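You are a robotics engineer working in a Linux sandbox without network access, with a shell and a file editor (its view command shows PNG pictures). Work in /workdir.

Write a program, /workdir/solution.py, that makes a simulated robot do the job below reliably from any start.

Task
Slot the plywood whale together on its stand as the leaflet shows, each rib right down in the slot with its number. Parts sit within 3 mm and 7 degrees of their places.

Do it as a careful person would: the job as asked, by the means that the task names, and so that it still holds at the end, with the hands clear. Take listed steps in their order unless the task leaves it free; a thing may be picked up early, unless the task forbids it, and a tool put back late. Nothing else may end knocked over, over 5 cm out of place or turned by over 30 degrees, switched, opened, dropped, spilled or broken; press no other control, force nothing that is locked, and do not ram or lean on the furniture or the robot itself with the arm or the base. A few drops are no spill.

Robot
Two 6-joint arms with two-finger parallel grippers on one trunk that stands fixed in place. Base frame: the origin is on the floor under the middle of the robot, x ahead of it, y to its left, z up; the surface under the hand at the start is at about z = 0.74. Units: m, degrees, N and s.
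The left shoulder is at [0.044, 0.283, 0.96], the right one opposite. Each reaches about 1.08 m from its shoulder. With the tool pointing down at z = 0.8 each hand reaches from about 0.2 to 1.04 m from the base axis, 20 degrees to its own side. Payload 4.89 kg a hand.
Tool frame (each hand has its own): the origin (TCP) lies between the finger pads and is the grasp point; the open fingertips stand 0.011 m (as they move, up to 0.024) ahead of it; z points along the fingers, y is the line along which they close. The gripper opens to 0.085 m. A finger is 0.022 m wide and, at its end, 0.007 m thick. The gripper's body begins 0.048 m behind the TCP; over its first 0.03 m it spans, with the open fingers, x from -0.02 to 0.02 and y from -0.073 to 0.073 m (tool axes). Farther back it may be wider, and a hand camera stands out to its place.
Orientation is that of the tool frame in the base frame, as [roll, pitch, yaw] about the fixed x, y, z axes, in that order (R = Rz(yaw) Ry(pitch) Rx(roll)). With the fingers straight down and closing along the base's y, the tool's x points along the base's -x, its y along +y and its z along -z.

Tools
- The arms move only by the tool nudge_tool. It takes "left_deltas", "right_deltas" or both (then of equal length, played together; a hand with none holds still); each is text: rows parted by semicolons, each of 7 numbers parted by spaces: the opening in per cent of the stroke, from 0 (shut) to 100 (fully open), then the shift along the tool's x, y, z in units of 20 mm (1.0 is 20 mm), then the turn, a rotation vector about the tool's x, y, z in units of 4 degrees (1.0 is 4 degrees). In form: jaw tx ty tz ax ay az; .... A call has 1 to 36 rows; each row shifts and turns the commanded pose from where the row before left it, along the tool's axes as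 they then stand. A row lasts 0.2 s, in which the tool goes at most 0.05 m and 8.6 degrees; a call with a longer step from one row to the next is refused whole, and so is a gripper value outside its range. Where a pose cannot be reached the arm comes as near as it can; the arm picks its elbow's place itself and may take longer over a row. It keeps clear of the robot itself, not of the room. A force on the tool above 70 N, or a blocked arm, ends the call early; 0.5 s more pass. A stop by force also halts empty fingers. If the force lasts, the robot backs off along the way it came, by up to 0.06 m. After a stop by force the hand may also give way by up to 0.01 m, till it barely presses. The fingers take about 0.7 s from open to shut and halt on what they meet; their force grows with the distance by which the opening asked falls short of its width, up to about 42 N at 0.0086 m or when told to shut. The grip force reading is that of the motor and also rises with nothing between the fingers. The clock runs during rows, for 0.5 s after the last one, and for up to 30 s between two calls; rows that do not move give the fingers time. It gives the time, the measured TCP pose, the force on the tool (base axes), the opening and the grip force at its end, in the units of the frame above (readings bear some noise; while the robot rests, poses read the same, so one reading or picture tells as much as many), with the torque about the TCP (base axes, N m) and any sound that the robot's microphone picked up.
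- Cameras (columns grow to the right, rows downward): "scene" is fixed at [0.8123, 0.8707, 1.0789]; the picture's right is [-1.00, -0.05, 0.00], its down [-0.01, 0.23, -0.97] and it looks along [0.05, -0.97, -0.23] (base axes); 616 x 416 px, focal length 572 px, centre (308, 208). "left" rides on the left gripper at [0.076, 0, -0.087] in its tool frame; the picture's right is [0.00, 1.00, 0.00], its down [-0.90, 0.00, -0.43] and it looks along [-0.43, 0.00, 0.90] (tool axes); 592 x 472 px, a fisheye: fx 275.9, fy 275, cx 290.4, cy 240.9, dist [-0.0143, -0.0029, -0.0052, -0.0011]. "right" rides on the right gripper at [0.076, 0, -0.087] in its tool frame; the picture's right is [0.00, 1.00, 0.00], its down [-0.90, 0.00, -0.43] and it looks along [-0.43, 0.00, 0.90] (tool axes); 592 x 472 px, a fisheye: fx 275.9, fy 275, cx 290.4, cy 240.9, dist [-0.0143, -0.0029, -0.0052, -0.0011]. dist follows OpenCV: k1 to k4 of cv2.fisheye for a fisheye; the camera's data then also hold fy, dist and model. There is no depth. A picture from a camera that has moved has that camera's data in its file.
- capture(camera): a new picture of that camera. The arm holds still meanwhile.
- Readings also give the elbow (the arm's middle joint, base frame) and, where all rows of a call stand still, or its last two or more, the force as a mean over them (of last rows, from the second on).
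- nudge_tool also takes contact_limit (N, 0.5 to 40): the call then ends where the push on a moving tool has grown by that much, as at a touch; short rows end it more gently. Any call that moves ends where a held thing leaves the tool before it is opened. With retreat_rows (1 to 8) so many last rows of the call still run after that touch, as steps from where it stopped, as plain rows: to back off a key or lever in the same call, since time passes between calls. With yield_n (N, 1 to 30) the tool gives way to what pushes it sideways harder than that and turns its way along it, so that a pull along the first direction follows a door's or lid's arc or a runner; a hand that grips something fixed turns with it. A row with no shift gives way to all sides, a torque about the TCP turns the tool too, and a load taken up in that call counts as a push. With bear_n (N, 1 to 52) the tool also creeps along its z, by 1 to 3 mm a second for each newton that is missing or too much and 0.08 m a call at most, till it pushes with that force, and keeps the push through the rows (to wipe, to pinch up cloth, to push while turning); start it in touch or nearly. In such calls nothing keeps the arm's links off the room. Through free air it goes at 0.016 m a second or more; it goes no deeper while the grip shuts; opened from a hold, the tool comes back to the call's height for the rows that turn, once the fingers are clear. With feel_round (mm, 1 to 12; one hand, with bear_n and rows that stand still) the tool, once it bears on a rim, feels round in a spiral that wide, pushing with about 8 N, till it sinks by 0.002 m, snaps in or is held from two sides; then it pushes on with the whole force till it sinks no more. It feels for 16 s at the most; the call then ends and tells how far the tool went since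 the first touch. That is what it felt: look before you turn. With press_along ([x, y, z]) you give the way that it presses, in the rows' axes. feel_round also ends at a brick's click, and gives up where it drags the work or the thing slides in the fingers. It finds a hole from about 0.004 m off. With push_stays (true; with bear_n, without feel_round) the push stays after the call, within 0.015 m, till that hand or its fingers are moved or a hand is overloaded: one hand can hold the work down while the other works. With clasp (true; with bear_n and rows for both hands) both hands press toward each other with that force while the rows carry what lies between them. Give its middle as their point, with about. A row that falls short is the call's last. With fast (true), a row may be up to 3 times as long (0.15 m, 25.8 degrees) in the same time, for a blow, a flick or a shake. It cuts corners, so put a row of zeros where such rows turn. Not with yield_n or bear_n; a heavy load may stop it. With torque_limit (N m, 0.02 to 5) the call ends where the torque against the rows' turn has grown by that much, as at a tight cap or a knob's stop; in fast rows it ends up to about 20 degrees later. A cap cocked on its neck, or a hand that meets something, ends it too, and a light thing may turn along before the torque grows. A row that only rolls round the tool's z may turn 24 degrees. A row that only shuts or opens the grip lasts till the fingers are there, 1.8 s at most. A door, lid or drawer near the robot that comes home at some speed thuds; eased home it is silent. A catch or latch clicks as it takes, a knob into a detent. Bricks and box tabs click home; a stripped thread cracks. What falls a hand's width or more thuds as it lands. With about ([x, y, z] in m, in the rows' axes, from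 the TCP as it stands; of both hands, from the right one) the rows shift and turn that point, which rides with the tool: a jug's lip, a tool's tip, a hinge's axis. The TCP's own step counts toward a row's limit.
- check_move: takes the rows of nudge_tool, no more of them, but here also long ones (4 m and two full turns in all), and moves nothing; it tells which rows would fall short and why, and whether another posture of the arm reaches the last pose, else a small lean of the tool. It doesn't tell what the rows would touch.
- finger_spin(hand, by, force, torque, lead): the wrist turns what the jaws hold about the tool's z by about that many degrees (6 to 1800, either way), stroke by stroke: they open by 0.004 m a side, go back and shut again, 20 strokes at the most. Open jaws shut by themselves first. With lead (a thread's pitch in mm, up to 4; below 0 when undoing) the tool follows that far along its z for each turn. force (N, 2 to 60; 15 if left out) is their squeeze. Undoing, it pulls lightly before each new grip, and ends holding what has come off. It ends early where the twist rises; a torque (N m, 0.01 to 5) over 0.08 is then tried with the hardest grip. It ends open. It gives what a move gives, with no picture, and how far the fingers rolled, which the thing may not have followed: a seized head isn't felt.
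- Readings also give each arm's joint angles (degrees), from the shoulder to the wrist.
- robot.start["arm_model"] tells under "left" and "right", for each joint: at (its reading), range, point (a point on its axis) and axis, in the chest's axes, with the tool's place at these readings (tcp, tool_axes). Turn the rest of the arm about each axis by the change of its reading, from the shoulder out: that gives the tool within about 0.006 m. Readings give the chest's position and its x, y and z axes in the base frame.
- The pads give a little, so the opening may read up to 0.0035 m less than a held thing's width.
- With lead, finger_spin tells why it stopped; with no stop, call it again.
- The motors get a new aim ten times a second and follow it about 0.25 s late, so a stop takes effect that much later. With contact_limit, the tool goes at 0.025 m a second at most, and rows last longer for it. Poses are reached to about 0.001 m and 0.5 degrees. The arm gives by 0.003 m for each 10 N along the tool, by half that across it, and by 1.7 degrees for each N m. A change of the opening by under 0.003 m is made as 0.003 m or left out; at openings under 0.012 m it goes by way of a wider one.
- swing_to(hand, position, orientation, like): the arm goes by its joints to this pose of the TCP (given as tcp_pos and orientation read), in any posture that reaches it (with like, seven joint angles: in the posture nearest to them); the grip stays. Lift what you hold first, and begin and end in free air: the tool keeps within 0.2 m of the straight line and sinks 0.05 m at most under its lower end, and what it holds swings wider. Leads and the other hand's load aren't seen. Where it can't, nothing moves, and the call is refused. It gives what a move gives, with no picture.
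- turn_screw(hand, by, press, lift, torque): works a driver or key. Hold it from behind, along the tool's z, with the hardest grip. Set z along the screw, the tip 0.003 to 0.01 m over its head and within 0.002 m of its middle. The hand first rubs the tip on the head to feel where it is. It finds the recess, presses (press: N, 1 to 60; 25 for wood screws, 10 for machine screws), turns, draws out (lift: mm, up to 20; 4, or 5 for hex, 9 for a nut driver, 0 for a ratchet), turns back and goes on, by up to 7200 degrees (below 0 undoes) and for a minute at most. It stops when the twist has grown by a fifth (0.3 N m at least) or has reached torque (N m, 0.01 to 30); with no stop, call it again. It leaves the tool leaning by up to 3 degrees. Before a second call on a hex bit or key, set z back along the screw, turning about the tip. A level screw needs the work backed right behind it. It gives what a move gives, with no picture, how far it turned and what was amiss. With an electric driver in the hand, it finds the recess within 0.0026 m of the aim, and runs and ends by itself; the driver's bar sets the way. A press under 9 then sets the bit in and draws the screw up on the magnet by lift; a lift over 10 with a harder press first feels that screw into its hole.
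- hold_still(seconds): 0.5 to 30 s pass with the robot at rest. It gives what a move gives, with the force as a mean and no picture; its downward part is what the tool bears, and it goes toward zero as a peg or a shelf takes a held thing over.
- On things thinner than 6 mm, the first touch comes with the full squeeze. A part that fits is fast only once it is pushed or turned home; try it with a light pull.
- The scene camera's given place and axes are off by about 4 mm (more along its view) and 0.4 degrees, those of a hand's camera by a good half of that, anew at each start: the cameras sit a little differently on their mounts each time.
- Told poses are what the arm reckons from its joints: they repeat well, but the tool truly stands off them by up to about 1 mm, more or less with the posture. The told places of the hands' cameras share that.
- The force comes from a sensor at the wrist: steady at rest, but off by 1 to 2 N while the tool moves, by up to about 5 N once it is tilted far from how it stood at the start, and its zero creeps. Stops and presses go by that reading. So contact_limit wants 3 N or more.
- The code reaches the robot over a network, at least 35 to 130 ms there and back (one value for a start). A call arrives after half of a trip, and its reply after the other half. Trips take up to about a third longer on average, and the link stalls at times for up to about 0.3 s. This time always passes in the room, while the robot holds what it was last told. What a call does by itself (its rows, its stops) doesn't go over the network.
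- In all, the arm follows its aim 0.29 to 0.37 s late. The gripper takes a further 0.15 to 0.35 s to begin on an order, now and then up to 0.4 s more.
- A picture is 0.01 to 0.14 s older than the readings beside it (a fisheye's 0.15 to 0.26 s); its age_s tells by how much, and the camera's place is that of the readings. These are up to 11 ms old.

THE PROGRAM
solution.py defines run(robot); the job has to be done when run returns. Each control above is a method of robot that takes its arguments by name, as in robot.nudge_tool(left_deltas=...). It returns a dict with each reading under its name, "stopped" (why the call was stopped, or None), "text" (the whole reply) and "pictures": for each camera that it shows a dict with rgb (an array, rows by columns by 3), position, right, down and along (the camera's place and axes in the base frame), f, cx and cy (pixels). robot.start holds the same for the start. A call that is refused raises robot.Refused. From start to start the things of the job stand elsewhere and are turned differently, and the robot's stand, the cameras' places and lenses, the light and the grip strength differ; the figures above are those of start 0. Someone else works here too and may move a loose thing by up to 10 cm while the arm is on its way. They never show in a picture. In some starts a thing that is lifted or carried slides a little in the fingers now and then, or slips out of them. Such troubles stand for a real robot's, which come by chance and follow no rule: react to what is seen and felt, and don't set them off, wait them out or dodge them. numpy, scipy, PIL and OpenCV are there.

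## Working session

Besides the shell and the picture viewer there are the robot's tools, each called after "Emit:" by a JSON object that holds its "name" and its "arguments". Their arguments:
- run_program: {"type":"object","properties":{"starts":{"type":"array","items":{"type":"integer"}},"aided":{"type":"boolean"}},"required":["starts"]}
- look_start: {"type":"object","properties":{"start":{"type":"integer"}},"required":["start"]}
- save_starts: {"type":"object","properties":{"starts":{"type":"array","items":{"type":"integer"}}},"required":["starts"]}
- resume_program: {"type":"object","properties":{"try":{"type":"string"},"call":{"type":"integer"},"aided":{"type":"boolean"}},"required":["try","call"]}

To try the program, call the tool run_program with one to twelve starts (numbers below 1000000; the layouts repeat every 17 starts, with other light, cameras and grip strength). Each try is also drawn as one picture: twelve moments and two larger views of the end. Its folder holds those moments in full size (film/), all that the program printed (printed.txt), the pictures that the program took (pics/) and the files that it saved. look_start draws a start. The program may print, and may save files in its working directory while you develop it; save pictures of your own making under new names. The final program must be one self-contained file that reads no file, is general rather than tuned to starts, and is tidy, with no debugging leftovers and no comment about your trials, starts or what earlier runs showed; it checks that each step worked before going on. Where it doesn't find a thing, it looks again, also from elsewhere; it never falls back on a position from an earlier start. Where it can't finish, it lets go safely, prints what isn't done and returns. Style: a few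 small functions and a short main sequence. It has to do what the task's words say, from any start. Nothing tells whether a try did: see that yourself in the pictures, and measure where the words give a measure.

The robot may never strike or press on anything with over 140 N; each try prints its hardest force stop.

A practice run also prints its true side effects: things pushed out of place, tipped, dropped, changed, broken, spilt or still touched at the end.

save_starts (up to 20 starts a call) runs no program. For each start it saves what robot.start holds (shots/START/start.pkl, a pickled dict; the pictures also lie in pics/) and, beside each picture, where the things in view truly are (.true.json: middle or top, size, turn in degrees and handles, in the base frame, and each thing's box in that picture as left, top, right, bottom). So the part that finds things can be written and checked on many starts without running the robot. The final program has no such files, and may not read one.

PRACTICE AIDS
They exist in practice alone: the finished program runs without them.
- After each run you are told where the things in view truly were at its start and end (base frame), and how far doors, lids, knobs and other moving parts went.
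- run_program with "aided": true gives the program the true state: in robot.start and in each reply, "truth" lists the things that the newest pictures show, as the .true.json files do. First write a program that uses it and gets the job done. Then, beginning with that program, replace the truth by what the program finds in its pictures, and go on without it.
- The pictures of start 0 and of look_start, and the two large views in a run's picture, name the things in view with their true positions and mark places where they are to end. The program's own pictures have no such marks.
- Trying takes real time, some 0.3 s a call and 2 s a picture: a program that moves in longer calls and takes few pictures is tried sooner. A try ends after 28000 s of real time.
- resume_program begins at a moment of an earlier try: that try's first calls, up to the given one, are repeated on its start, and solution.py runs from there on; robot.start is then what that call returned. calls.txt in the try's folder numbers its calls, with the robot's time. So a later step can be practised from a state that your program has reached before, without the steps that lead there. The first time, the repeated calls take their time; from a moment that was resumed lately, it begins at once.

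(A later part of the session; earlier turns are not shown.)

```bash
cd /workdir && cat src/d_*.py src/e_*.py
```

```text
# ---------------------------------------------------------------- the bench: what is where, and the ways between

MARGIN = 20


class Bench:
    """The two arms and all the things. A thing whose pose is not known is left out of the scene."""

    def __init__(self, robot):
        self.arms = self.left, self.right = Arm(robot, "left"), Arm(robot, "right")
        self.left.other, self.right.other = self.right, self.left
        self.slack = OF_MOUNT
        sockets = [box(x - 3.2, x + 3.2, -12.25, 12.25) for x in (-POST_AT, POST_AT)]
        self.stand = Thing("stand", Plate(stand_outline(), 24, sockets, True, 3), colour="walnut", rest=shift(z=12))
        self.racks = [Thing("rack", Plate(grooved(95, GROOVES), 200, [], True, 4), colour="grey",
                            rest=shift(z=6) @ turn(x=90)) for _ in range(2)]
        self.holder = Thing("holder", Plate(grooved(19, [0]), 160, [], True, 4), colour="grey",
                            rest=shift(z=6) @ turn(x=90))
        self.cradle = Thing("cradle", Plate(CRADLE, 38, [], True, 3), colour="grey", rest=turn(x=90))
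        self.posts = [Thing(f"post {k}", Plate(POST, creases=True)) for k in (1, 2)]
        self.ribs = [Thing(f"rib {k}", Plate(rib_outline(*size))) for k, size in enumerate(RIB_SIZES, 1)]
        self.spine, self.spout = Thing("spine", Plate(SPINE)), Thing("spout", Plate(SPOUT), colour="blue")
        self.fluke = Thing("fluke", Plate(FLUKE, 6, [box(-3.15, 3.15, -9.15, 9.15)], True))
        self.spine.put(self.holder, turn(y=-90) @ shift(61, 26.2) @ turn(z=-3.5), IN_HOLDER)
        self.fluke.put(self.cradle, turn(x=-90) @ shift(0, -9.5, 17), IN_CRADLE)
        self.parts = [*self.posts, self.spine, *self.ribs, self.spout, self.fluke]
        for post, x in zip(self.posts, (-POST_AT, POST_AT)):
            post.seat = Thing("seat", None, self.stand, shift(x, 0, 13) @ SIDEWAYS)
        self.spine.seat = Thing("seat", None, self.stand, shift(0, 0, 12 + NOTCH_HEIGHT) @ turn(x=90))
        for part, (x, end, _, _) in zip([self.spout, *self.ribs], SLOTS):
            part.seat = Thing("seat", None, self.spine, shift(x, end) @ turn(y=90))
        self.fluke.seat = Thing("seat", None, self.spine, shift(*TENON_AT) @ shift(y=3) @ inv(SIDEWAYS))

    @property
    def scene(self):
        things = [self.stand, *self.racks, self.holder, self.cradle, *self.parts]
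        return [thing for thing in things if thing.known]

    def supports(self, part):
        """What the part is slotted into."""
        return [self.stand] if part in self.posts else self.posts if part is self.spine else [self.spine]

    def load(self, arm):
        return next((part for part in self.parts if part.base is arm), None)

    def room(self, arm, pose):
        """The least distance in mm from the arm at this pose, and from what it holds, to anything else."""
        moving = arm.shapes(pose, arm.width if self.load(arm) else arm.jaw)
        moving += [(part.plate, pose @ part.local) for part in self.scene if part.base is arm]
        fixed = [thing.shape for thing in self.scene if thing.base is not arm]
        return clearance(moving, fixed + hand_shapes(arm.other.pose, arm.other.width))

    def is_free(self, arm, corners, need):
        poses = [pose for a, b in zip(corners, corners[1:]) for pose in between(a, b, 12)]
        return arm.spare_reach(np.array(poses)).min() > 0 and all(self.room(arm, pose) > need for pose in poses)

    def ways_out(self, arm, pose, height):
        """Free ways from a pose up to a height, with a step aside first if something hangs over it."""
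        need = min(self.room(arm, pose) - 2, MARGIN)
        inward = unit((arm.shoulder - pose[:3, 3])[:2])
        asides = [np.zeros(3), -50 * pose[:3, 2], *(turn(z=angle)[:3, 0] * 50 for angle in range(0, 360, 45))]
        for aside, back in itertools.product(asides, (0, 60, 140)):
            first = shift(*aside) @ pose
            top = shift(*inward * back, max(height - first[2, 3], 0) / MM) @ first
            if self.room(arm, top) > MARGIN and self.is_free(arm, [pose, first, top], need):
                yield [first, top]

    def route(self, arm, goal):
        """Corners of a way to the goal that the arm can follow without touching anything, or None."""
        if arm.spare_reach(goal) < 0:
            return None
        if self.is_free(arm, [arm.aim, goal], MARGIN):
            return [goal]
        for rise in (0, 0.04, 0.08, 0.14):
            height = max(arm.aim[2, 3], goal[2, 3]) + rise
            ends = [itertools.islice(self.ways_out(arm, pose, height), 2) for pose in (arm.aim, goal)]
            for out, down in itertools.product(*ends):
                if self.is_free(arm, [out[1], down[1]], MARGIN):
                    return [*out, *down[::-1], goal]
        return None

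    def travel(self, arm, goal):
        way = self.route(arm, goal)
        stopped = arm.move(*way, rest=1) if way else "no free way"
        if stopped:
            raise Trouble(f"the {arm.name} arm did not get there: {stopped}")

    def park(self, arm):
        """Take the arm out of the way; the other one first, if that blocks it."""
        if not near(arm.aim, arm.berth, 5, 5):
            if not self.route(arm, arm.berth):
                self.travel(arm.other, arm.other.berth)
            self.travel(arm, arm.berth)

    def view_of(self, arm, point, azimuth, elevation, distance):
        """A picture of the point from about this direction and distance."""
        for further, higher, aside in itertools.product((0, 40, 90), (0, 12, -12), (0, 15, -15, 35, -35)):
            pose = arm.looking_at(point, azimuth + aside, elevation + higher, distance + further)
            if arm.spare_reach(pose) > 10 and self.room(arm, pose) > MARGIN + 5 and self.route(arm, pose):
                self.travel(arm, pose)
                return arm.look()
        raise Trouble(f"the {arm.name} hand has no place to look from")

    def track(self, views, things, spans=WIDE):
        """Bring the things, and what they stand on, up to date with new pictures."""
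        loose = [thing for thing in self.scene if any(other.rides_on(thing) for other in things)]
        freedoms = [([thing], thing.play) for thing in loose] + [([view], OF_VIEW) for view in views]
        fit(views, loose, self.scene, freedoms, spans)

    def calibrate(self, views):
        """Find how the cameras sit on their mounts, from pictures of the same things from several sides."""
        mounts = [([arm.camera, *(view for view in views if view.camera is arm.camera)], OF_MOUNT) for arm in self.arms]
        still = [thing for thing in self.scene if thing.base not in self.arms]
        fit(views, still, still, [([thing], thing.play) for thing in still] + mounts)
        self.slack = OF_VIEW


# ---------------------------------------------------------------- finding things by colour

# Log colours against the table top's: brightness, red over green, blue over green.
COLOURS = {"table": (0, 0, 0), "walnut": (-0.32, 0.05, 0.1), "grey": (-0.5, -0.16, 0.26), "ply": (0.2, -0.1, 0.05),
           "lit": (0.5, -0.16, 0.13), "blue": (-0.2, -0.6, 0.6), "pale": (0.45, -0.2, 0.31), "black": (-1.4, -0.25, 0.4)}
COLOUR_SPREAD = (0.22, 0.035, 0.06)
FAIR, SURE, GOOD = 0.55, 0.64, 0.72
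OVERVIEWS = [[(0.77, 0.3, 0, 50, 370), (0.97, 0.25, -5, 55, 360), (0.86, 0, -30, 50, 380)],
             [(0.8, 0.35, -25, 42, 340), (0.95, 0.3, 0, 75, 380), (0.85, 0.15, 20, 45, 360), (0.7, 0.55, 20, 70, 380)]]
CLOSE_UPS = [(0, 0, -80, 45, 250), (0, 0, 0, 75, 250), (0, 0, 30, 40, 250)]
CELL = 5 * MM
GRID = np.mgrid[0.4:1.35:CELL, -0.8:0.8:CELL, 0:1].reshape(3, 190, 320).transpose(1, 2, 0)


@functools.lru_cache(24)
def colour_shares(view):
    """For each colour, a picture of how likely each pixel has it, in per cent."""
    red, green, blue = np.log(cv2.GaussianBlur(view.rgb, (0, 0), 0.8) + 8).transpose(2, 0, 1)
    tints = np.dstack([green, red - green, blue - green])
    pixels = view.project(GRID[40:130:2, 70:250:2] + [0, 0, TABLE])
    top = np.r_[sample(tints, pixels[view.shows(pixels)]), tints[60:300:30, 150:450:30].reshape(-1, 3)]
    warmth = top[:, 1] - top[:, 2]
    tints -= np.median(top[warmth >= np.percentile(warmth, 40)], axis=0)
    misfit = np.array([np.square((tints - tint) / COLOUR_SPREAD).sum(2) for tint in COLOURS.values()], np.float32)
    odds = np.exp((misfit.min(0) - misfit) / 2)
    return dict(zip(COLOURS, np.uint8(100 * odds / odds.sum(0) + 0.5)))


def evidence(views, colour, points, ignored=()):
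    """In what share of the pictures the points have this colour. Black fingers and ignored things have no vote."""
    votes, voters = np.zeros(points.shape[:-1]), 0.3
    for view in views:
        shares, free = colour_shares(view), np.full(view.rgb.shape[:2], 0.01, np.float32)
        for thing in ignored:
            outline = np.int32(view.project(apply(thing.pose, thing.plate.points)).round())
            cv2.polylines(cv2.fillPoly(free, [outline], 0), [outline], True, 0, 3)
        pixels = view.project(points)
        shown = view.shows(pixels)
        votes += shown * sample(free * sum(shares[name] for name in colour.split()), pixels)
        voters += shown * sample(free * (100 - shares["black"]), pixels)
    return np.float32(votes / voters)


@functools.lru_cache(None)
def probes(plate):
    """Points in the plate's middle plane, with weights: above zero inside it, below zero just outside."""
    step = max(plate.radius / 14, 3 * MM)
    axes = [np.arange(low - 3 * step, high + 3 * step, step) for low, high in zip(plate.low, plate.high)]
    thin = np.argmin(plate.high - plate.low)
    axes[thin] = plate.centre[[thin]]
    points = np.array(list(itertools.product(*axes)))
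    depth = plate.distance(points) / step
    inside, outside = depth < 0, (depth > 0.6) & (depth < 2.5)
    return points[inside | outside], (inside / inside.sum() - outside / outside.sum())[inside | outside]


def likely_places(views, thing, rest, yaws, area):
    """Scores and poses, the best first, at which the thing's colour shows in its shape if it lies as in rest."""
    points, weights = probes(thing.plate)
    points, (rows, columns, _) = apply(rest, points), GRID.shape
    levels = np.round(points[:, 2], 2)
    maps = {level: np.pad(evidence(views, thing.colour, GRID + [0, 0, points[levels == level, 2].mean()]), 80)
            for level in set(levels)}
    scores = np.zeros((len(yaws), rows, columns), np.float32)
    for score, yaw in zip(scores, yaws):
        cells = np.round(apply(turn(z=yaw), points) / CELL).astype(int) + 80
        for level, weight, (i, j, _) in zip(levels, weights.tolist(), cells):
            score += weight * maps[level][i:i + rows, j:j + columns]
    scores *= area
    while True:
        k, i, j = np.unravel_index(scores.argmax(), scores.shape)
        yield scores[k, i, j], shift(*GRID[i, j] / MM) @ turn(z=yaws[k]) @ rest
        scores[abs(np.subtract(yaws, yaws[k])) < 15, max(i - 10, 0):i + 11, max(j - 10, 0):j + 11] = 0


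def try_places(bench, views, thing, cue, places, spans, least=FAIR):
    """Fit the thing from each (base, local pose, play) on, and keep the one at which the cue matches best."""
    best, found = least, (thing.base, thing.local, thing.play)
    for place in places:
        thing.put(*place)
        trial = [copy.copy(view) for view in views]
        fit(trial, [cue], bench.scene, [([thing], thing.play)] + [([view], bench.slack) for view in trial], spans)
        quality = match(trial, cue, bench.scene)
        if quality > best:
            best, found = quality, (thing.base, thing.local, thing.play)
            if best > GOOD:
                break
    thing.put(*found)
    return best > least


def cue_for(bench, thing):
    """What the thing is known by: the holder and the cradle by the part that they hold."""
    held = [part for part in (bench.spine, bench.fluke) if part.base is thing and part.local is not None]
    return held[0] if held else thing


def find_on_table(bench, views, thing, yaws):
    cue = cue_for(bench, thing)
    carried = cue.local if cue is not thing else np.eye(4)
    area = np.ones(GRID.shape[:2])
    for other in bench.scene:
        if other is not thing and other.name == thing.name:
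            area *= norm(GRID[..., :2] - other.middle[:2], axis=2) > 0.15
    places = likely_places(views, cue, shift(z=TABLE / MM) @ thing.rest @ carried, yaws, area)
    poses = [pose @ inv(carried) for score, pose in itertools.islice(places, 5) if score > 0.15]
    poses += [shift(*aside) @ pose for pose in poses[:2] for aside in ((6, 0), (-6, 0), (0, 6), (0, -6))]
    return try_places(bench, views, thing, cue, [(None, pose, ON_TABLE) for pose in poses], (12, 8, 6, 4, 3, 2))


def find_in_racks(bench, views, part):
    """Search the free stretches of the racks' grooves for the part."""
    points, weights = probes(part.plate)
    shown = points[:, 1] - part.plate.low[1] > 16 * MM
    weights = np.where(weights > 0, 1 / (weights[shown] > 0).sum(), -1 / (weights[shown] < 0).sum())[shown]
    options = []
    for rack, x in itertools.product([rack for rack in bench.racks if rack.known], GROOVES):
        eyes = apply(inv(rack.pose), np.array([view.pose[:3, 3] for view in views]))
        facing = [views[k] for k in np.argsort(-abs(eyes[:, 0]) / norm(eyes, axis=1) ** 3)[:3]]
        places = [shift(x, -part.plate.low[1] / MM, z) @ turn(y=-90) for z in range(-90, 91, 5)]
        spots = np.array([apply(rack.pose @ place, points[shown]) for place in places])
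        scores = evidence(facing, part.colour, spots) @ weights
        others = [(other.plate, other.local) for other in bench.parts if other.base is rack and other is not part]
        options += [(score, rack, place) for score, place in zip(scores, places)
                    if score > 0.03 and gap([(part.plate, place)], others) > 0]
    places = [(rack, place, IN_GROOVE) for _, rack, place in sorted(options, key=lambda option: -option[0])[:40]]
    return try_places(bench, views, part, part, places, (5, 4, 3, 2), SURE)


def stray_colour(bench, views, part, points):
    """How much the part's colour shows at the points, on none of the things whose place is known."""
    return evidence(views, part.colour, points, [thing for thing in bench.scene if thing.colour == part.colour])


def find_near(bench, views, part, spot):
    """Search the space round a spot for the part, however it may lie or lean."""
    reach = int(2 * part.plate.radius / CELL) + 4
    corner = np.r_[spot[:2] - reach * CELL, TABLE]
    cells = corner + np.mgrid[:2 * reach, :2 * reach, :36].transpose(1, 2, 3, 0) * CELL
    cloud = stray_colour(bench, views, part, cells)
    points, weights = probes(part.plate)
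    odds = (cloud ** 6 * np.exp(-(norm(cells - spot, axis=-1) / part.plate.radius) ** 2)).ravel() + 1e-12

    def filling(poses):
        return 3 * weights[::3] @ map_coordinates(cloud, ((apply_each(poses, points[::3]) - corner) / CELL).T, order=1)

    angles = RANDOM.uniform(-180, 180, (12000, 3))
    angles[::2, 1] = RANDOM.choice([0, 180], 6000)
    seeds = np.tile(np.eye(4), (12000, 1, 1))
    seeds[:, :3, :3] = Rotation.from_euler("zxz", angles, degrees=True).as_matrix()
    seeds[:, :3, 3] = RANDOM.choice(cells.reshape(-1, 3), 12000, p=odds / odds.sum())
    seeds[:, :3, 3] -= seeds[:, :3, :3] @ part.plate.balance
    stride = np.repeat([1, np.degrees(MM / part.plate.radius) * 1.5], 3)
    rough = climb(filling, seeds, 400, np.outer(np.geomspace(10, 1, 150), stride))
    fine = climb(lambda poses: sketch(views, part.plate, poses) + 0.3 * filling(poses), rough, 120,
                 np.outer(np.geomspace(3, 0.4, 90), stride))
    return try_places(bench, views, part, part, [(None, pose, ASTRAY) for pose in distinct(fine, 6)], FINE, SURE)


def find_astray(bench, views, part):
    """Look closely at the spots on the bench where the part's colour shows, from its last place outward."""
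    cells = GRID[20:140, :, None] + np.outer(TABLE + np.arange(3, 150, 10) * MM, [0, 0, 1])
    odds = gaussian_filter(stray_colour(bench, views, part, cells) ** 2, (1.5, 1.5, 0.5))
    start = bench.stand.middle if part.last_seen is None else part.last_seen
    odds /= 1 + (norm((cells - start)[..., :2], axis=-1) / 0.3) ** 2
    for _ in range(3):
        spot = cells[np.unravel_index(odds.argmax(), odds.shape)]
        close = look_round(bench, spot, CLOSE_UPS)
        if len(close) > 1 and find_near(bench, close, part, spot):
            return
        odds[norm((cells - spot)[..., :2], axis=-1) < 0.1] = 0


def find_slipped(bench, views, part, slip):
    """Tell if the pictures show the part better at another pose, about as far off as slip, and take that one."""
    seeds = nudged(part.local, RANDOM.normal(size=(3000, 6)) * slip)
    poses = climb(lambda poses: sketch(views, part.plate, part.base.pose @ poses), seeds, 40,
                  np.outer(np.geomspace(0.2, 0.03, 40), slip))
    others = [thing.shape for thing in bench.scene if thing is not part]
    places = [(part.base, pose, part.play) for pose in distinct(poses, 3)
              if not near(pose, part.local, 1.5, 2) and gap([(part.plate, part.base.pose @ pose)], others) > -1.5]
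    return try_places(bench, views, part, part, places, FINE, match(views, part, bench.scene) + 0.12)


def stays(bench, views, thing):
    """Tell if the thing is still where it was, and forget its place if not."""
    cue = cue_for(bench, thing)
    if not (thing.known and try_places(bench, views, thing, cue, [(thing.base, thing.local, thing.play)], WIDE)):
        thing.forget()
    return thing.known


def look_round(bench, centre, spots):
    """Pictures of each (x, y, azimuth, elevation, distance) from the centre and of its mirror image, if to be had."""
    views = []
    for side in sorted(bench.arms, key=lambda arm: abs(arm.pose[1, 3])):
        arm, sign = side if centre[1] * side.sign > -0.15 else side.other, side.sign
        bench.park(arm.other)
        for x, y, azimuth, elevation, distance in spots:
            with contextlib.suppress(Trouble):
                views.append(bench.view_of(arm, np.add(centre, [x, y * sign, 0]), azimuth * sign, elevation, distance))
    return views


def survey(bench):
    """Find everything that is not in a hand, looking again from elsewhere while something is missing."""
    views = []
    for spots in OVERVIEWS:
        views += look_round(bench, (0, 0, TABLE + 0.02), spots)
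        for thing in (bench.holder, bench.cradle, bench.stand):
            if not stays(bench, views, thing):
                find_on_table(bench, views, thing, range(-180, 0 if thing is bench.stand else 180, 6))
        if not bench.stand.known:
            continue
        views += look_round(bench, bench.stand.middle, CLOSE_UPS)
        bench.calibrate(views)
        for rack in [rack for rack in bench.racks if not stays(bench, views, rack)]:
            find_on_table(bench, views, rack, range(-90, 90, 6))
        loose = [part for part in bench.parts if part.base not in bench.arms]
        for part in sorted(loose, key=lambda part: -part.plate.radius):
            if not stays(bench, views, part):
                find_in_racks(bench, views, part)
        for part in loose:
            if not part.known:
                find_astray(bench, views, part)
        if all(part.known for part in bench.parts):
            break
    if not bench.stand.known:
        raise Trouble("the stand is nowhere to be seen")
    bench.calibrate(views)
```

```bash
cd /workdir && cat src/f_*.py
```

```text
# ---------------------------------------------------------------- choosing a grip

FLIP = turn(y=180)
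LIFT, WIDER = 24, 22
FROM_ABOVE, FROM_ELSEWHERE = range(-60, 61, 10), range(70, 291, 10)

# hold and take are the tool's poses on the part: once it is lifted, and as the fingers begin to close.
Grip = collections.namedtuple("Grip", "arm hold take width")


@functools.lru_cache(None)
def face_grips(plate, tilts):
    """Ways to hold a plate by its faces, so many degrees off its top: merit, hold, width, and the contact's middle."""
    pad = np.array(list(itertools.product(range(-10, 11, 2), [0], range(-13, 24, 2)))) * MM
    rim, grips = plate.points * [1, 1, 0] / MM, []
    for tilt in tilts:
        slant = turn(z=tilt) @ turn(x=90)
        across, _, deep = (rim @ slant[:3, :3]).T
        for aside in np.arange(across.min() - 3, across.max() + 3, 2 + plate.radius // 0.04):
            first = deep[abs(across - aside) < 11].min()
            for depth in (11, 14, 17, 20, 24, 28, 34):
                hold = slant @ shift(aside, 0, first + depth - 24)
                spots = apply(hold, pad)
                spots = spots[plate.flat_distance(spots) < 0]
                if len(spots) > 18:
                    lever = abs(spots[:, 0].mean() - plate.balance[0]) / plate.radius
                    grips.append((2 * np.log(len(spots)) - min(abs(tilt), 70) / 25 - 4 * lever, hold, 6, spots.mean(0)))
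    return grips


def edge_grip(plate, line, tilt):
    """The same for a grip on a plate's edges, or None if the plate would slip out.

    The lowest corners of the fingers close along the y axis of the pose named line.
    """
    tips = line @ turn(y=tilt) @ DOWN @ shift(11 * np.sign(tilt))
    points = apply(inv(tips), plate.points) / MM
    covered = (abs(points[:, 0]) < 11) & (points[:, 2] < 0.1)
    if not covered.any():
        return None
    (across, span, _), facing = points[covered].T, plate.face_b[covered] @ tips[:3, 1]
    a, b, width = span < span.min() + 0.8, span > span.max() - 0.8, np.ptp(span)
    overlap = min(across[a].max() - across[b].min(), across[b].max() - across[a].min())
    square = min(-facing[a].min(), facing[b].max())
    if overlap < 0 or square < 0.83 or not 12 < width < STROKE - 4:
        return None
    lever = abs(apply(inv(line), plate.balance)[0]) / plate.radius
    hold = tips @ shift(0, span.min() + width / 2, -tip_ahead(width))
    return min(overlap, 8) / 4 + 10 * square - 5 * lever - abs(tilt) / 25 - max(width - 70, 0) / 8, hold, width, np.zeros(3)


@functools.lru_cache(None)
def edge_grips(plate):
    """Ways to take a lying plate by its edges, with the fingertips as low as its underside."""
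    grips = []
    for yaw, face in itertools.product(range(0, 180, 6), (np.eye(4), FLIP)):
        across = plate.points @ (face @ turn(z=yaw))[:3, 0] / MM
        for aside in np.arange(round(across.min() / 3), across.max() / 3) * 3:
            line = face @ turn(z=yaw) @ shift(aside, 0, -3)
            grips += [grip for tilt in range(-45, 46, 15) if (grip := edge_grip(plate, line, tilt))]
    return grips


def firm_grips(bench, part):
    """The grips in which the part can be pushed home: for the fluke, square between its leading edge and its notch."""
    if part is not bench.fluke:
        return face_grips(part.plate, FROM_ABOVE)
    return [(depth / 3, *edge_grip(part.plate, face @ shift(z=-depth), 0)[1:])
            for depth in (3, 5, 7.5) for face in (np.eye(4), FLIP)]


def other_grips(bench, part):
    """The grips that serve to lift the part. The fluke's middle is left free for the firm grip."""
    faces = face_grips(part.plate, FROM_ABOVE) + face_grips(part.plate, FROM_ELSEWHERE)
    return edge_grips(part.plate) + [grip for grip in faces if part is not bench.fluke or abs(grip[3][0]) > 30 * MM]


def ends(bench, part):
    """The poses in which the part is right: all but the spine are the same from either face."""
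    return [part.seat.pose] if part is bench.spine else [part.seat.pose, part.seat.pose @ FLIP]


def entry_height(bench, part):
    """How many mm over its seat the part first comes clear of what it is slotted into."""
    under = [thing.shape for thing in bench.supports(part)]
    return next(mm for mm in range(8, 150) if gap([(part.plate, shift(z=mm) @ part.seat.pose)], under) > 1) - 1


def reachable_grips(bench, part, grips, goals):
    """Grips with which a free arm can take the part and bring it to one of the goals, the best first, with the goal.

    To reach further the hand may lean; an upright part then swings between the fingers as it leaves its groove.
    """
    merits, holds, widths, contacts = map(np.array, zip(*grips))
    in_groove = part.base in (*bench.racks, bench.holder) and widths.max() < 10
    leans = [0, 3, -3, 6, -6, 9, -9, 12, -12, 15, -15] if in_groove else [0]
    takes = np.array([turn(x=lean) @ holds for lean in leans])
    takes[..., :3, 3] += [contacts - apply(turn(x=lean), contacts) for lean in leans]
    free, options = [arm for arm in bench.arms if not bench.load(arm)], []
    for arm, roll, goal in itertools.product(free, (np.eye(4), turn(z=180)), goals):
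        taken, brought = part.pose @ takes @ roll, goal @ holds @ roll
        spare = np.minimum(arm.spare_reach(shift(z=LIFT / 2) @ taken), arm.spare_reach(brought))
        across = max(0, -arm.sign * part.pose[1, 3])
        value = merits - np.abs(leans)[:, None] / 6 + np.sqrt(spare.clip(0, 30)) / 2 - 15 * across
        value += np.minimum(brought[:, 1, 1] - (-0.6 if part is bench.spine else 0.4), 0) * 4
        value[(spare < 3) | (taken[..., 2, 2] > -0.45) | (brought[:, 2, 2] > -0.45)] = -np.inf
        options += [(value[k, n], Grip(arm, holds[n] @ roll, takes[k, n] @ roll, widths[n]), goal)
                    for n, k in enumerate(value.argmax(0)) if value[k, n] > -np.inf]
    return [(grip, goal) for _, grip, goal in sorted(options, key=lambda option: -option[0])]


def clear_at(arm, pose, width, others, least=1.8):
    """If the arm can come to this pose along its fingers, and keep this far from the other shapes."""
    return all(clearance(arm.shapes(pose @ shift(z=-mm), width), others) > least for mm in (0, 20, 45))


def choose_grip(bench, part, final=True):
    """The best grip that serves to seat the part, or if not final, merely to lift it. None if there is none."""
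    others = [thing.shape for thing in bench.scene if thing is not part]
    giver = hand_shapes(part.base.pose, part.base.width) if part.base in bench.arms else []
    hover = shift(z=entry_height(bench, part) + 10)
    grips = firm_grips(bench, part) if final else other_grips(bench, part)
    goals = [hover @ end for end in ends(bench, part)] if final else [part.pose]
    for grip, goal in reachable_grips(bench, part, grips, goals):
        # Fingers that take a lying part by its edges may touch what it lies on.
        arm, taken = grip.arm, part.pose @ grip.take @ shift(z=-3 if grip.width > 10 else 0)
        openings = min(grip.width + WIDER, STROKE), grip.width
        if (all(clear_at(arm, taken, width, others + giver) for width in openings)
                and clear_at(arm, shift(z=LIFT) @ taken, grip.width, others, 5)
                and (not final or clear_at(arm, inv(hover) @ goal @ grip.hold, grip.width + 7, others))):
            return grip
    return None
```

```bash
cd /workdir && cat src/g_*.py
```

```text
# ---------------------------------------------------------------- picking

SEEN = 0.45
FINGERTIPS = np.array([[0, 0, 20 * MM]])
SLIDE = np.array([10, 0, 10, 0, 12, 0])


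def steer(arm, goal, points=FINGERTIPS, tolerance=0.8):
    """Bring the tool to a pose, correcting till these points of the tool frame are there within tolerance mm."""
    for _ in range(5):
        there, here = apply(goal, points), apply(arm.pose, points)
        twist = Rotation.from_matrix(goal[:3, :3] @ arm.pose[:3, :3].T).as_rotvec(degrees=True)
        if norm((there - here)[:, :2], axis=1).max() < tolerance * MM and near(arm.pose, goal, 1.5, 0.7):
            return
        twist *= abs(twist) > (0.35, 0.35, 0.15 if len(points) > 1 else 0.35)
        step = shift(*(there - here).mean(0) / MM) @ about(here.mean(0), turn(*twist))
        if arm.move(step @ arm.aim, stride=8, rest=1):
            raise Trouble(f"the {arm.name} hand was held up")


def confirm(bench, views, things, spans=WIDE, slip=None):
    """Measure things anew. The first may have slipped by about so much; if one has gone, nothing changes."""
    before = {thing: thing.local for thing in bench.scene}
    bench.track(views, things, spans)
    for wider in (1, 2.5) if slip is not None else ():
        if find_slipped(bench, views, things[0], slip * wider):
            bench.track(views, things, FINE)
        if match(views, things[0], bench.scene) > GOOD:
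            break
    for thing in things:
        if match(views, thing, bench.scene) < SEEN:
            for other, local in before.items():
                other.local = local
            raise Missing(f"the {thing.name} is not where it was")


def look_over(bench, part):
    """Measure a part from its face before it is taken. Gives the pictures."""
    if part.base in bench.arms:
        giver = part.base
        views = [bench.view_of(giver.other, part.middle, 35 * giver.sign, 35, 250), giver.look()]
        confirm(bench, views, [part], slip=SLIDE)
        return views
    arm = bench.left if part.pose[1, 3] > 0 else bench.right
    bench.park(arm.other)
    facing = heading(part.pose[:3, 2] * np.sign(part.pose[0, 2])) if abs(part.pose[2, 2]) < 0.7 else 0
    views = [bench.view_of(arm, part.middle, facing, 50, 150 + 900 * part.plate.radius)]
    confirm(bench, views, [part])
    return views


def grasp(arm, pose, width):
    """Go in along the fingers and close them. Tells if they hold something of this width."""
    start = arm.aim
    arm.move(pose @ inv(arm.pose) @ start, stride=8, contact_limit=8)
    if near(arm.pose, pose, 4, 2):
        steer(arm, pose)
        opening = arm.jaw
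        arm.set_jaw(0)
        arm.holds = abs(arm.width - width) < 3.5 + width / 10
        if arm.holds:
            return True
        arm.set_jaw(opening)
    arm.move(start, stride=8)
    return False


def release(arm, part, base, play):
    """Leave the part on a new base, open the fingers a little and draw them back."""
    part.put(base, inv(base.pose) @ part.pose, play)
    arm.holds = False
    arm.set_jaw(min(arm.width + 8, STROKE))
    back = next((mm for mm in (55, 45, 35) if arm.spare_reach(arm.aim @ shift(z=-mm)) > 3), 25)
    arm.move(arm.aim @ shift(z=-back), stride=10)
    arm.jaw = STROKE


def pick(bench, part):
    """Take the part from where it stands or lies, or out of the other hand."""
    views, handed = look_over(bench, part), part.base in bench.arms
    if not (grip := choose_grip(bench, part) or choose_grip(bench, part, final=False)):
        raise Trouble("there is no grip within reach")
    arm, hold, take, width = grip
    if not handed:
        bench.park(arm.other)
    arm.jaw = min(width + WIDER, STROKE)
    before = next(take @ shift(z=-mm) for mm in range(20, 120, 4)
                  if gap(hand_shapes(take @ shift(z=-mm), 0), [(part.plate, np.eye(4))]) > 15)
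    bench.travel(arm, part.pose @ before)
    close = arm.look()
    confirm(bench, [*views, close], [part], FINE)
    if len(seen_edges(close, part, bench.scene)[0]) > 40 and match([close], part, bench.scene) < SEEN / 1.5:
        raise Missing("it has been moved")
    steer(arm, part.pose @ before)
    if not grasp(arm, part.pose @ take, width):
        raise Trouble("the fingers did not get hold of it")
    if handed:
        release(arm.other, part, arm, IN_HAND)
    part.home = part.home or copy.copy(part)
    part.put(arm, inv(hold), IN_HAND if abs(arm.width - width) < 3 else ASTRAY)
    lift = LIFT if bench.room(arm, shift(z=LIFT) @ arm.pose) > -1 else 4
    if arm.move(shift(z=lift) @ arm.aim, stride=6):
        raise Trouble("it did not come up")
    bench.park(arm.other)


# ---------------------------------------------------------------- changing the grip

def lower(arm, part, seat, height):
    """Lower the part by feel to this height over a pose. Tells if it got there."""
    while (start := height_over(seat, part)) > height + 0.8:
        arm.move(shift(z=height - start - 0.5) @ arm.aim, stride=2, contact_limit=5)
        if height_over(seat, part) > start - 0.7:
            return False
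    return True


def height_over(seat, part):
    return (part.pose[2, 3] - seat[2, 3]) / MM


def rack_places(bench, part):
    """Places on a rack: lying flat and as nearly as may be the way round that the part is to sit, or as it is held."""
    racks = sorted((rack for rack in bench.racks if rack.known), key=lambda rack: norm(rack.middle - part.middle))
    flat = turn(z=heading(part.seat.pose[:3, 1]) - 90) @ (FLIP if part.pose[2, 2] < 0 else np.eye(4))
    spots = np.array([(x, 14, z) for x in (0, -45, 45) for z in (0, -50, 50)]) * MM
    for pose, spot, twist, rack in itertools.product((flat, part.pose), spots, (0, 20, -20, 45, -45, 90, -90), racks):
        points = apply(turn(z=twist) @ pose, part.plate.points)
        step = apply(rack.pose, spot) - [*points[:, :2].mean(0), points[:, 2].min()]
        yield Thing("place", None, rack, inv(rack.pose) @ shift(*step / MM) @ turn(z=twist) @ pose)


def put_down(bench, part, places):
    """Set the part down by feel at the first of the places that the hand can get to."""
    arm, others = part.base, [thing.shape for thing in bench.scene if thing is not part]
    for place in places:
        over = shift(z=LIFT) @ place.pose @ inv(part.local)
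        if (arm.spare_reach(shift(z=20) @ over) > 10 and clear_at(arm, over, arm.width + 8, others, 15)
                and bench.route(arm, shift(z=20) @ over)):
            bench.travel(arm, shift(z=20) @ over)
            steer(arm, over)
            lower(arm, part, place.pose, 0)
            release(arm, part, place.base, ASTRAY)
            part.put(place.base, place.local, place.play if place is part.home else ASTRAY)
            return
    raise Trouble("there is no place to put it down")


def hold_out(bench, part):
    """Turn the part so that the other hand can take it from above with a firm grip. Tells if there is such a way."""
    arm, now = part.base, part.base.pose
    turns = [turn(z=-yaw * arm.sign) @ turn(y=lean) @ SIDEWAYS for yaw in (60, 35, 85, 10) for lean in (30, 0, -30)]
    if part is bench.fluke:
        turns = [turn(x=lean * arm.sign) @ turn(z=yaw) for lean in (20, 0) for yaw in range(0, 360, 20)]
    for turned, face, height in itertools.product(turns, (np.eye(4), FLIP), (930, 980)):
        goal = shift(700, 120 * arm.sign, height) @ turned @ face @ shift(*-part.plate.centre / MM) @ inv(part.local)
        if goal[2, 2] < 0.05 and goal[1, 2] * arm.sign < 0.1 and arm.spare_reach(goal) > 10 and bench.route(arm, goal):
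            arm.local = goal
            grip, arm.local = choose_grip(bench, part), now
            if grip:
                bench.travel(arm, goal)
                return True
    return False


def regrip(bench, part):
    """Take the part anew: out of this hand with the other one, or else from a rack."""
    if part.play is not IN_HAND:
        look_over(bench, part)
    bench.park(part.base.other)
    if (part is bench.fluke and part.base.width > 10) or not hold_out(bench, part):
        put_down(bench, part, rack_places(bench, part))
    pick(bench, part)


def seating_pose(bench, part):
    """The tool's pose with the part, as it is now held, in its seat."""
    poses = [end @ inv(part.local) for end in ends(bench, part)]
    return min(poses, key=lambda pose: (part.base.spare_reach(pose) < 0, norm(swing_and_yaw(pose))))


def is_held_right(bench, part):
    """If the grip is one in which the part can be pushed well into its seat."""
    arm, pose, entry = part.base, seating_pose(bench, part), entry_height(bench, part)
    firm = np.trace(abs(part.local[:3, :3])) > 2.97 if part is bench.fluke else abs(part.local[1, 2]) > 0.95
    others = [thing.shape for thing in bench.scene if thing is not part]
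    return (firm and part.play is IN_HAND and arm.spare_reach(shift(z=entry + 5) @ pose) > 0
            and clear_at(arm, shift(z=entry * 0.4) @ pose, arm.width + 7, others, 0))


# ---------------------------------------------------------------- slotting in

SWEEPS = [(1, 0), (-1, 0), (1, 1), (-1, -1), (-1, 1.6), (1, -1.6)]


def seat_of(bench, part):
    """The part's seat, the way round that the part now is."""
    return min(ends(bench, part), key=lambda end: norm(offset(end, part.pose)[3:]))


def joints(bench, part):
    """The points of the part that meet its supports first."""
    if part is bench.spine:
        return np.array([[-POST_AT * MM, 0, 0], [POST_AT * MM, 0, 0]])
    return np.array([[0, 0 if part is bench.fluke else part.plate.low[1], 0]])


def safe_push(bench, part):
    """The force in N that the part may be pressed with: pressing beyond the posts would tip the whale."""
    overhang = abs((inv(bench.stand.pose) @ part.seat.pose)[0, 3]) / MM - POST_AT
    return 250 / max(overhang, 10)


def watch(bench, arm, part):
    """A picture of the part's face and its seat."""
    own = -45 * arm.sign
    facing = (heading(part.seat.pose[:3, 1 if part is bench.fluke else 2]) - own + 90) % 180 - 90 + own
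    point = part.seat.pose[:3, 3] + [0, 0, 0.03]
    return bench.view_of(arm, point, facing + np.clip(own - facing, -20, 20), 30, 200 + 600 * part.plate.radius)


def bear_down(arm, force, aside=(0, 0, 0), rest=5, **options):
    """Press straight down with this force, while moving aside by so many mm."""
    down = (-arm.pose[2, :3]).tolist()
    arm.move(shift(*aside) @ arm.aim, stride=0.5, rest=rest, bear_n=force, press_along=down, **options)
    arm.aim = arm.pose


def press(arm, depth, most):
    """Push down in short steps till the tool stops sinking about depth mm lower, then ease off."""
    slack, weight = arm.aim[2, 3] - arm.pose[2, 3], arm.force[2]
    bottom, last = arm.pose[2, 3] - depth * MM, np.inf
    while arm.force[2] - weight < most:
        height = (arm.pose[2, 3] - bottom) / MM
        if height < -1 or height < 1.2 and last - height < 0.25:
            break
        last = height
        if arm.move(shift(z=-2.5) @ arm.aim, stride=2.5, rest=2):
            break
    arm.move(shift(z=(arm.pose[2, 3] + slack - arm.aim[2, 3]) / MM) @ arm.aim, stride=5)


@contextlib.contextmanager
def fingers_over(bench, arm, part, joint):
    """Hold the fingertips just over the top of the part at one of its joints; they straddle the fluke's tenon."""
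    rim, middle = apply(part.pose, part.plate.points), apply(part.pose, joint)
    top = shift(*middle[:2] / MM, rim[norm((rim - middle)[:, :2], axis=1) < 9 * MM, 2].max() / MM + 6)
    arm.jaw = 24 if part is bench.fluke else 0
    for tilt, yaw in itertools.product((0, 20, -20, 40, -40), (90, 0, 180)):
        tips = top @ turn(z=heading(bench.stand.pose[:3, 0]) + yaw) @ turn(y=tilt) @ DOWN
        pose = tips @ shift(11 * np.sign(tilt), 0, -tip_ahead(arm.jaw))
        if arm.spare_reach(shift(z=60) @ pose) > 5 and bench.room(arm, pose) > 1 and bench.route(arm, shift(z=45) @ pose):
            break
    else:
        raise Trouble(f"the {arm.name} hand cannot get at the {part.name}")
    bench.travel(arm, shift(z=45) @ pose)
    arm.move(pose, stride=10, rest=1)
    try:
        yield
    finally:
        arm.move(shift(z=60) @ arm.aim, stride=10, rest=1)
        arm.aim, arm.jaw = arm.pose, STROKE


@contextlib.contextmanager
def steadied(bench, arm, part, force):
    """Bear on the whale's other end with this arm, if pressing on the part with such a force could tip it."""
    if safe_push(bench, part) >= force:
        yield
        return
    with fingers_over(bench, arm, bench.ribs[8 if part is bench.spout else 2], np.zeros(3)):
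        bear_down(arm, 20, push_stays=True)
        yield


def sweep(arm, part, seat, entry):
    """Draw the fluke across its tenon under a light push till it drops on, trying either way and a little turned."""
    for way, twist in SWEEPS:
        across = seat[:3, 0] * way
        start = shift(*3 * across) @ shift(z=entry + 3) @ seat @ turn(z=twist)
        steer(arm, start @ inv(part.local), apply(part.local, np.zeros((1, 3))), 0.45)
        bear_down(arm, 4, rest=8)
        top = height_over(seat, part)
        if top < entry - 3:
            part.play = ASTRAY
            arm.move(shift(z=entry + 20 - top) @ arm.aim, stride=4, rest=1)
            raise Trouble("it gives way in the fingers")
        for _ in range(8):
            bear_down(arm, 4, -1.5 * across, rest=1)
            if height_over(seat, part) < top - 2:
                bear_down(arm, 4, seat[:3, 0] * -offset(seat, part.pose)[0], rest=4)
                bear_down(arm, 10, rest=8)
                break
        if height_over(seat, part) < entry - 8:
            return
        arm.move(shift(z=entry + 5 - height_over(seat, part)) @ arm.aim, stride=3, rest=1)


def insert(bench, arm, part, force):
    """Slot the part in from just over its seat, or else lift it clear again."""
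    seat, entry = seat_of(bench, part), entry_height(bench, part)
    if part is bench.fluke:
        sweep(arm, part, seat, entry)
    else:
        steer(arm, shift(z=entry + 2) @ seat @ inv(part.local), apply(part.local, joints(bench, part)), 0.45)
        if not lower(arm, part, seat, entry - 7) and part in bench.posts:
            bear_down(arm, 6, feel_round=3)
    if height_over(seat, part) < entry - 6:
        lower(arm, part, seat, 4)
        press(arm, height_over(seat, part), force)
    if height_over(seat, part) > entry - 9:
        arm.move(shift(z=entry + 8 - height_over(seat, part)) @ arm.aim, stride=4, rest=1)
        raise Trouble("it did not go in")


def carry(bench, arm, part):
    """Bring the part over its seat, high enough to clear the whale if the arm reaches that."""
    seated, entry = seating_pose(bench, part), entry_height(bench, part)
    top = max(apply(thing.pose, thing.plate.points)[:, 2].max() for thing in bench.scene if thing.rides_on(bench.stand))
    clear = (top - apply(seated @ part.local, part.plate.points)[:, 2].min()) / MM + 10
    hovers = [shift(z=height) @ seated for height in np.linspace(max(clear, entry + 30), entry + 8, 6)]
    hover = next((hover for hover in hovers if arm.spare_reach(hover) > 5), hovers[-1])
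    if bench.room(arm, arm.pose) < MARGIN and norm((hover - arm.pose)[:2, 3]) < 15 * MM:
        steer(arm, hover, tolerance=3)
    else:
        bench.travel(arm, hover)


def place(bench, part):
    """Put the part in its seat. Gives pictures of it there."""
    arm, things = part.base, [part, *bench.supports(part)]
    carry(bench, arm, part)
    confirm(bench, [watch(bench, arm.other, part), arm.look()], things, slip=SLIDE)
    if not is_held_right(bench, part):
        raise Trouble("it has slid in the fingers")
    steer(arm, shift(z=entry_height(bench, part) + 5) @ seating_pose(bench, part), tolerance=3)
    confirm(bench, [arm.other.look(), arm.look()], things, FINE, SLIDE)
    force = 15 if part is bench.fluke else safe_push(bench, part)
    with steadied(bench, arm.other, part, force):
        insert(bench, arm, part, force)
        release(arm, part, part.seat, IN_SEAT)
    return [watch(bench, arm.other, part) if part is bench.fluke else arm.other.look(), arm.look()]


def is_seated(bench, part):
    return part.known and part.base is part.seat and near(part.pose, shift(z=-1) @ seat_of(bench, part), 3, 5)


def is_down(bench, views, part):
    """If the pictures show the part right down in its seat."""
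    confirm(bench, views, [part, *bench.supports(part)], FINE, np.r_[8 * part.seat.pose[2, :3], 1, 1, 1])
    return is_seated(bench, part)


def push_home(bench, part):
    """Press on the top of the part. Tells if the fingers went as low as they do on a seated one."""
    arm = bench.left if part.pose[1, 3] > 0 else bench.right
    bench.park(arm.other)
    force, left = max(safe_push(bench, part), 18), 0
    with steadied(bench, arm.other, part, force):
        for joint in joints(bench, part):
            depth = 6 + (apply(part.pose, joint) - apply(seat_of(bench, part), joint))[2] / MM
            with fingers_over(bench, arm, part, joint):
                bottom = arm.pose[2, 3] / MM - depth
                press(arm, depth, force)
                left = max(left, abs(arm.pose[2, 3] / MM - bottom))
    part.local = inv(part.seat.pose) @ shift(z=left * (left > 1.5)) @ seat_of(bench, part)
    return left <= 1.5


# ---------------------------------------------------------------- the job

def pair_posts(bench):
    """Give each post the socket on its own side."""
    left, right = bench.posts
    if left.known and left.pose[1, 3] < 0:
        left.seat, right.seat = right.seat, left.seat


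def advance(bench, part):
    """Take the next step with the part. Tells if it is right down in its seat."""
    if not part.known:
        raise Missing("it is nowhere to be seen")
    if part.base is part.seat:
        views = [watch(bench, arm, part) for arm in bench.arms]
    elif part.base not in bench.arms:
        return pick(bench, part)
    elif not is_held_right(bench, part):
        return regrip(bench, part)
    else:
        views = place(bench, part)
    return is_down(bench, views, part) or push_home(bench, part)


def recover(bench, part, trouble):
    """Feel if the hand still holds the part, and look round if something has gone from its place."""
    print(f"{part.name}: {trouble}")
    if (arm := part.base) in bench.arms:
        arm.move(rest=1)
        if isinstance(trouble, Dropped) or arm.width < 3:
            release(arm, part, bench.stand, ASTRAY)
            part.forget()
            part.base = None
        bench.park(arm.other)
    if isinstance(trouble, Missing) or not part.known:
        survey(bench)


def fit_in(bench, part):
    """Get one part right down in its seat, from wherever it is, and see that it is."""
    for _ in range(12):
        lost = not part.known
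        try:
            if advance(bench, part):
                return
        except Trouble as trouble:
            with contextlib.suppress(Trouble):
                recover(bench, part, trouble)
        if lost and not part.known:
            break
    raise Trouble(f"the {part.name} could not be fitted")


def inspect(bench):
    """The parts that pictures of the whole whale do not show right down in their seats."""
    views = look_round(bench, bench.spine.middle, [(0, 0.05, -50, 35, 330), (0, 0.05, 10, 45, 300)])
    bench.track(views, bench.parts, FINE)
    return [part for part in bench.parts if match(views, part, bench.scene) < SEEN or not is_seated(bench, part)]


def withdraw(bench, arm):
    """Put down what the hand still holds, and take the hand clear."""
    if part := bench.load(arm):
        put_down(bench, part, [part.home, *rack_places(bench, part)])
    bench.park(arm)


def run(robot):
    bench = Bench(robot)
    doubtful = bench.parts
    try:
        survey(bench)
        pair_posts(bench)
        for _ in range(3):
            for part in doubtful:
                fit_in(bench, part)
            if not (doubtful := inspect(bench)):
                break
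    except (Trouble, robot.Refused) as trouble:
        print("Stopped:", trouble)
    for arm in bench.arms:
        with contextlib.suppress(Trouble, robot.Refused):
            withdraw(bench, arm)
    undone = [part.name for part in bench.parts if not is_seated(bench, part)]
    print("Not done: " + ", ".join(undone) if undone else "The whale is slotted together.")
```

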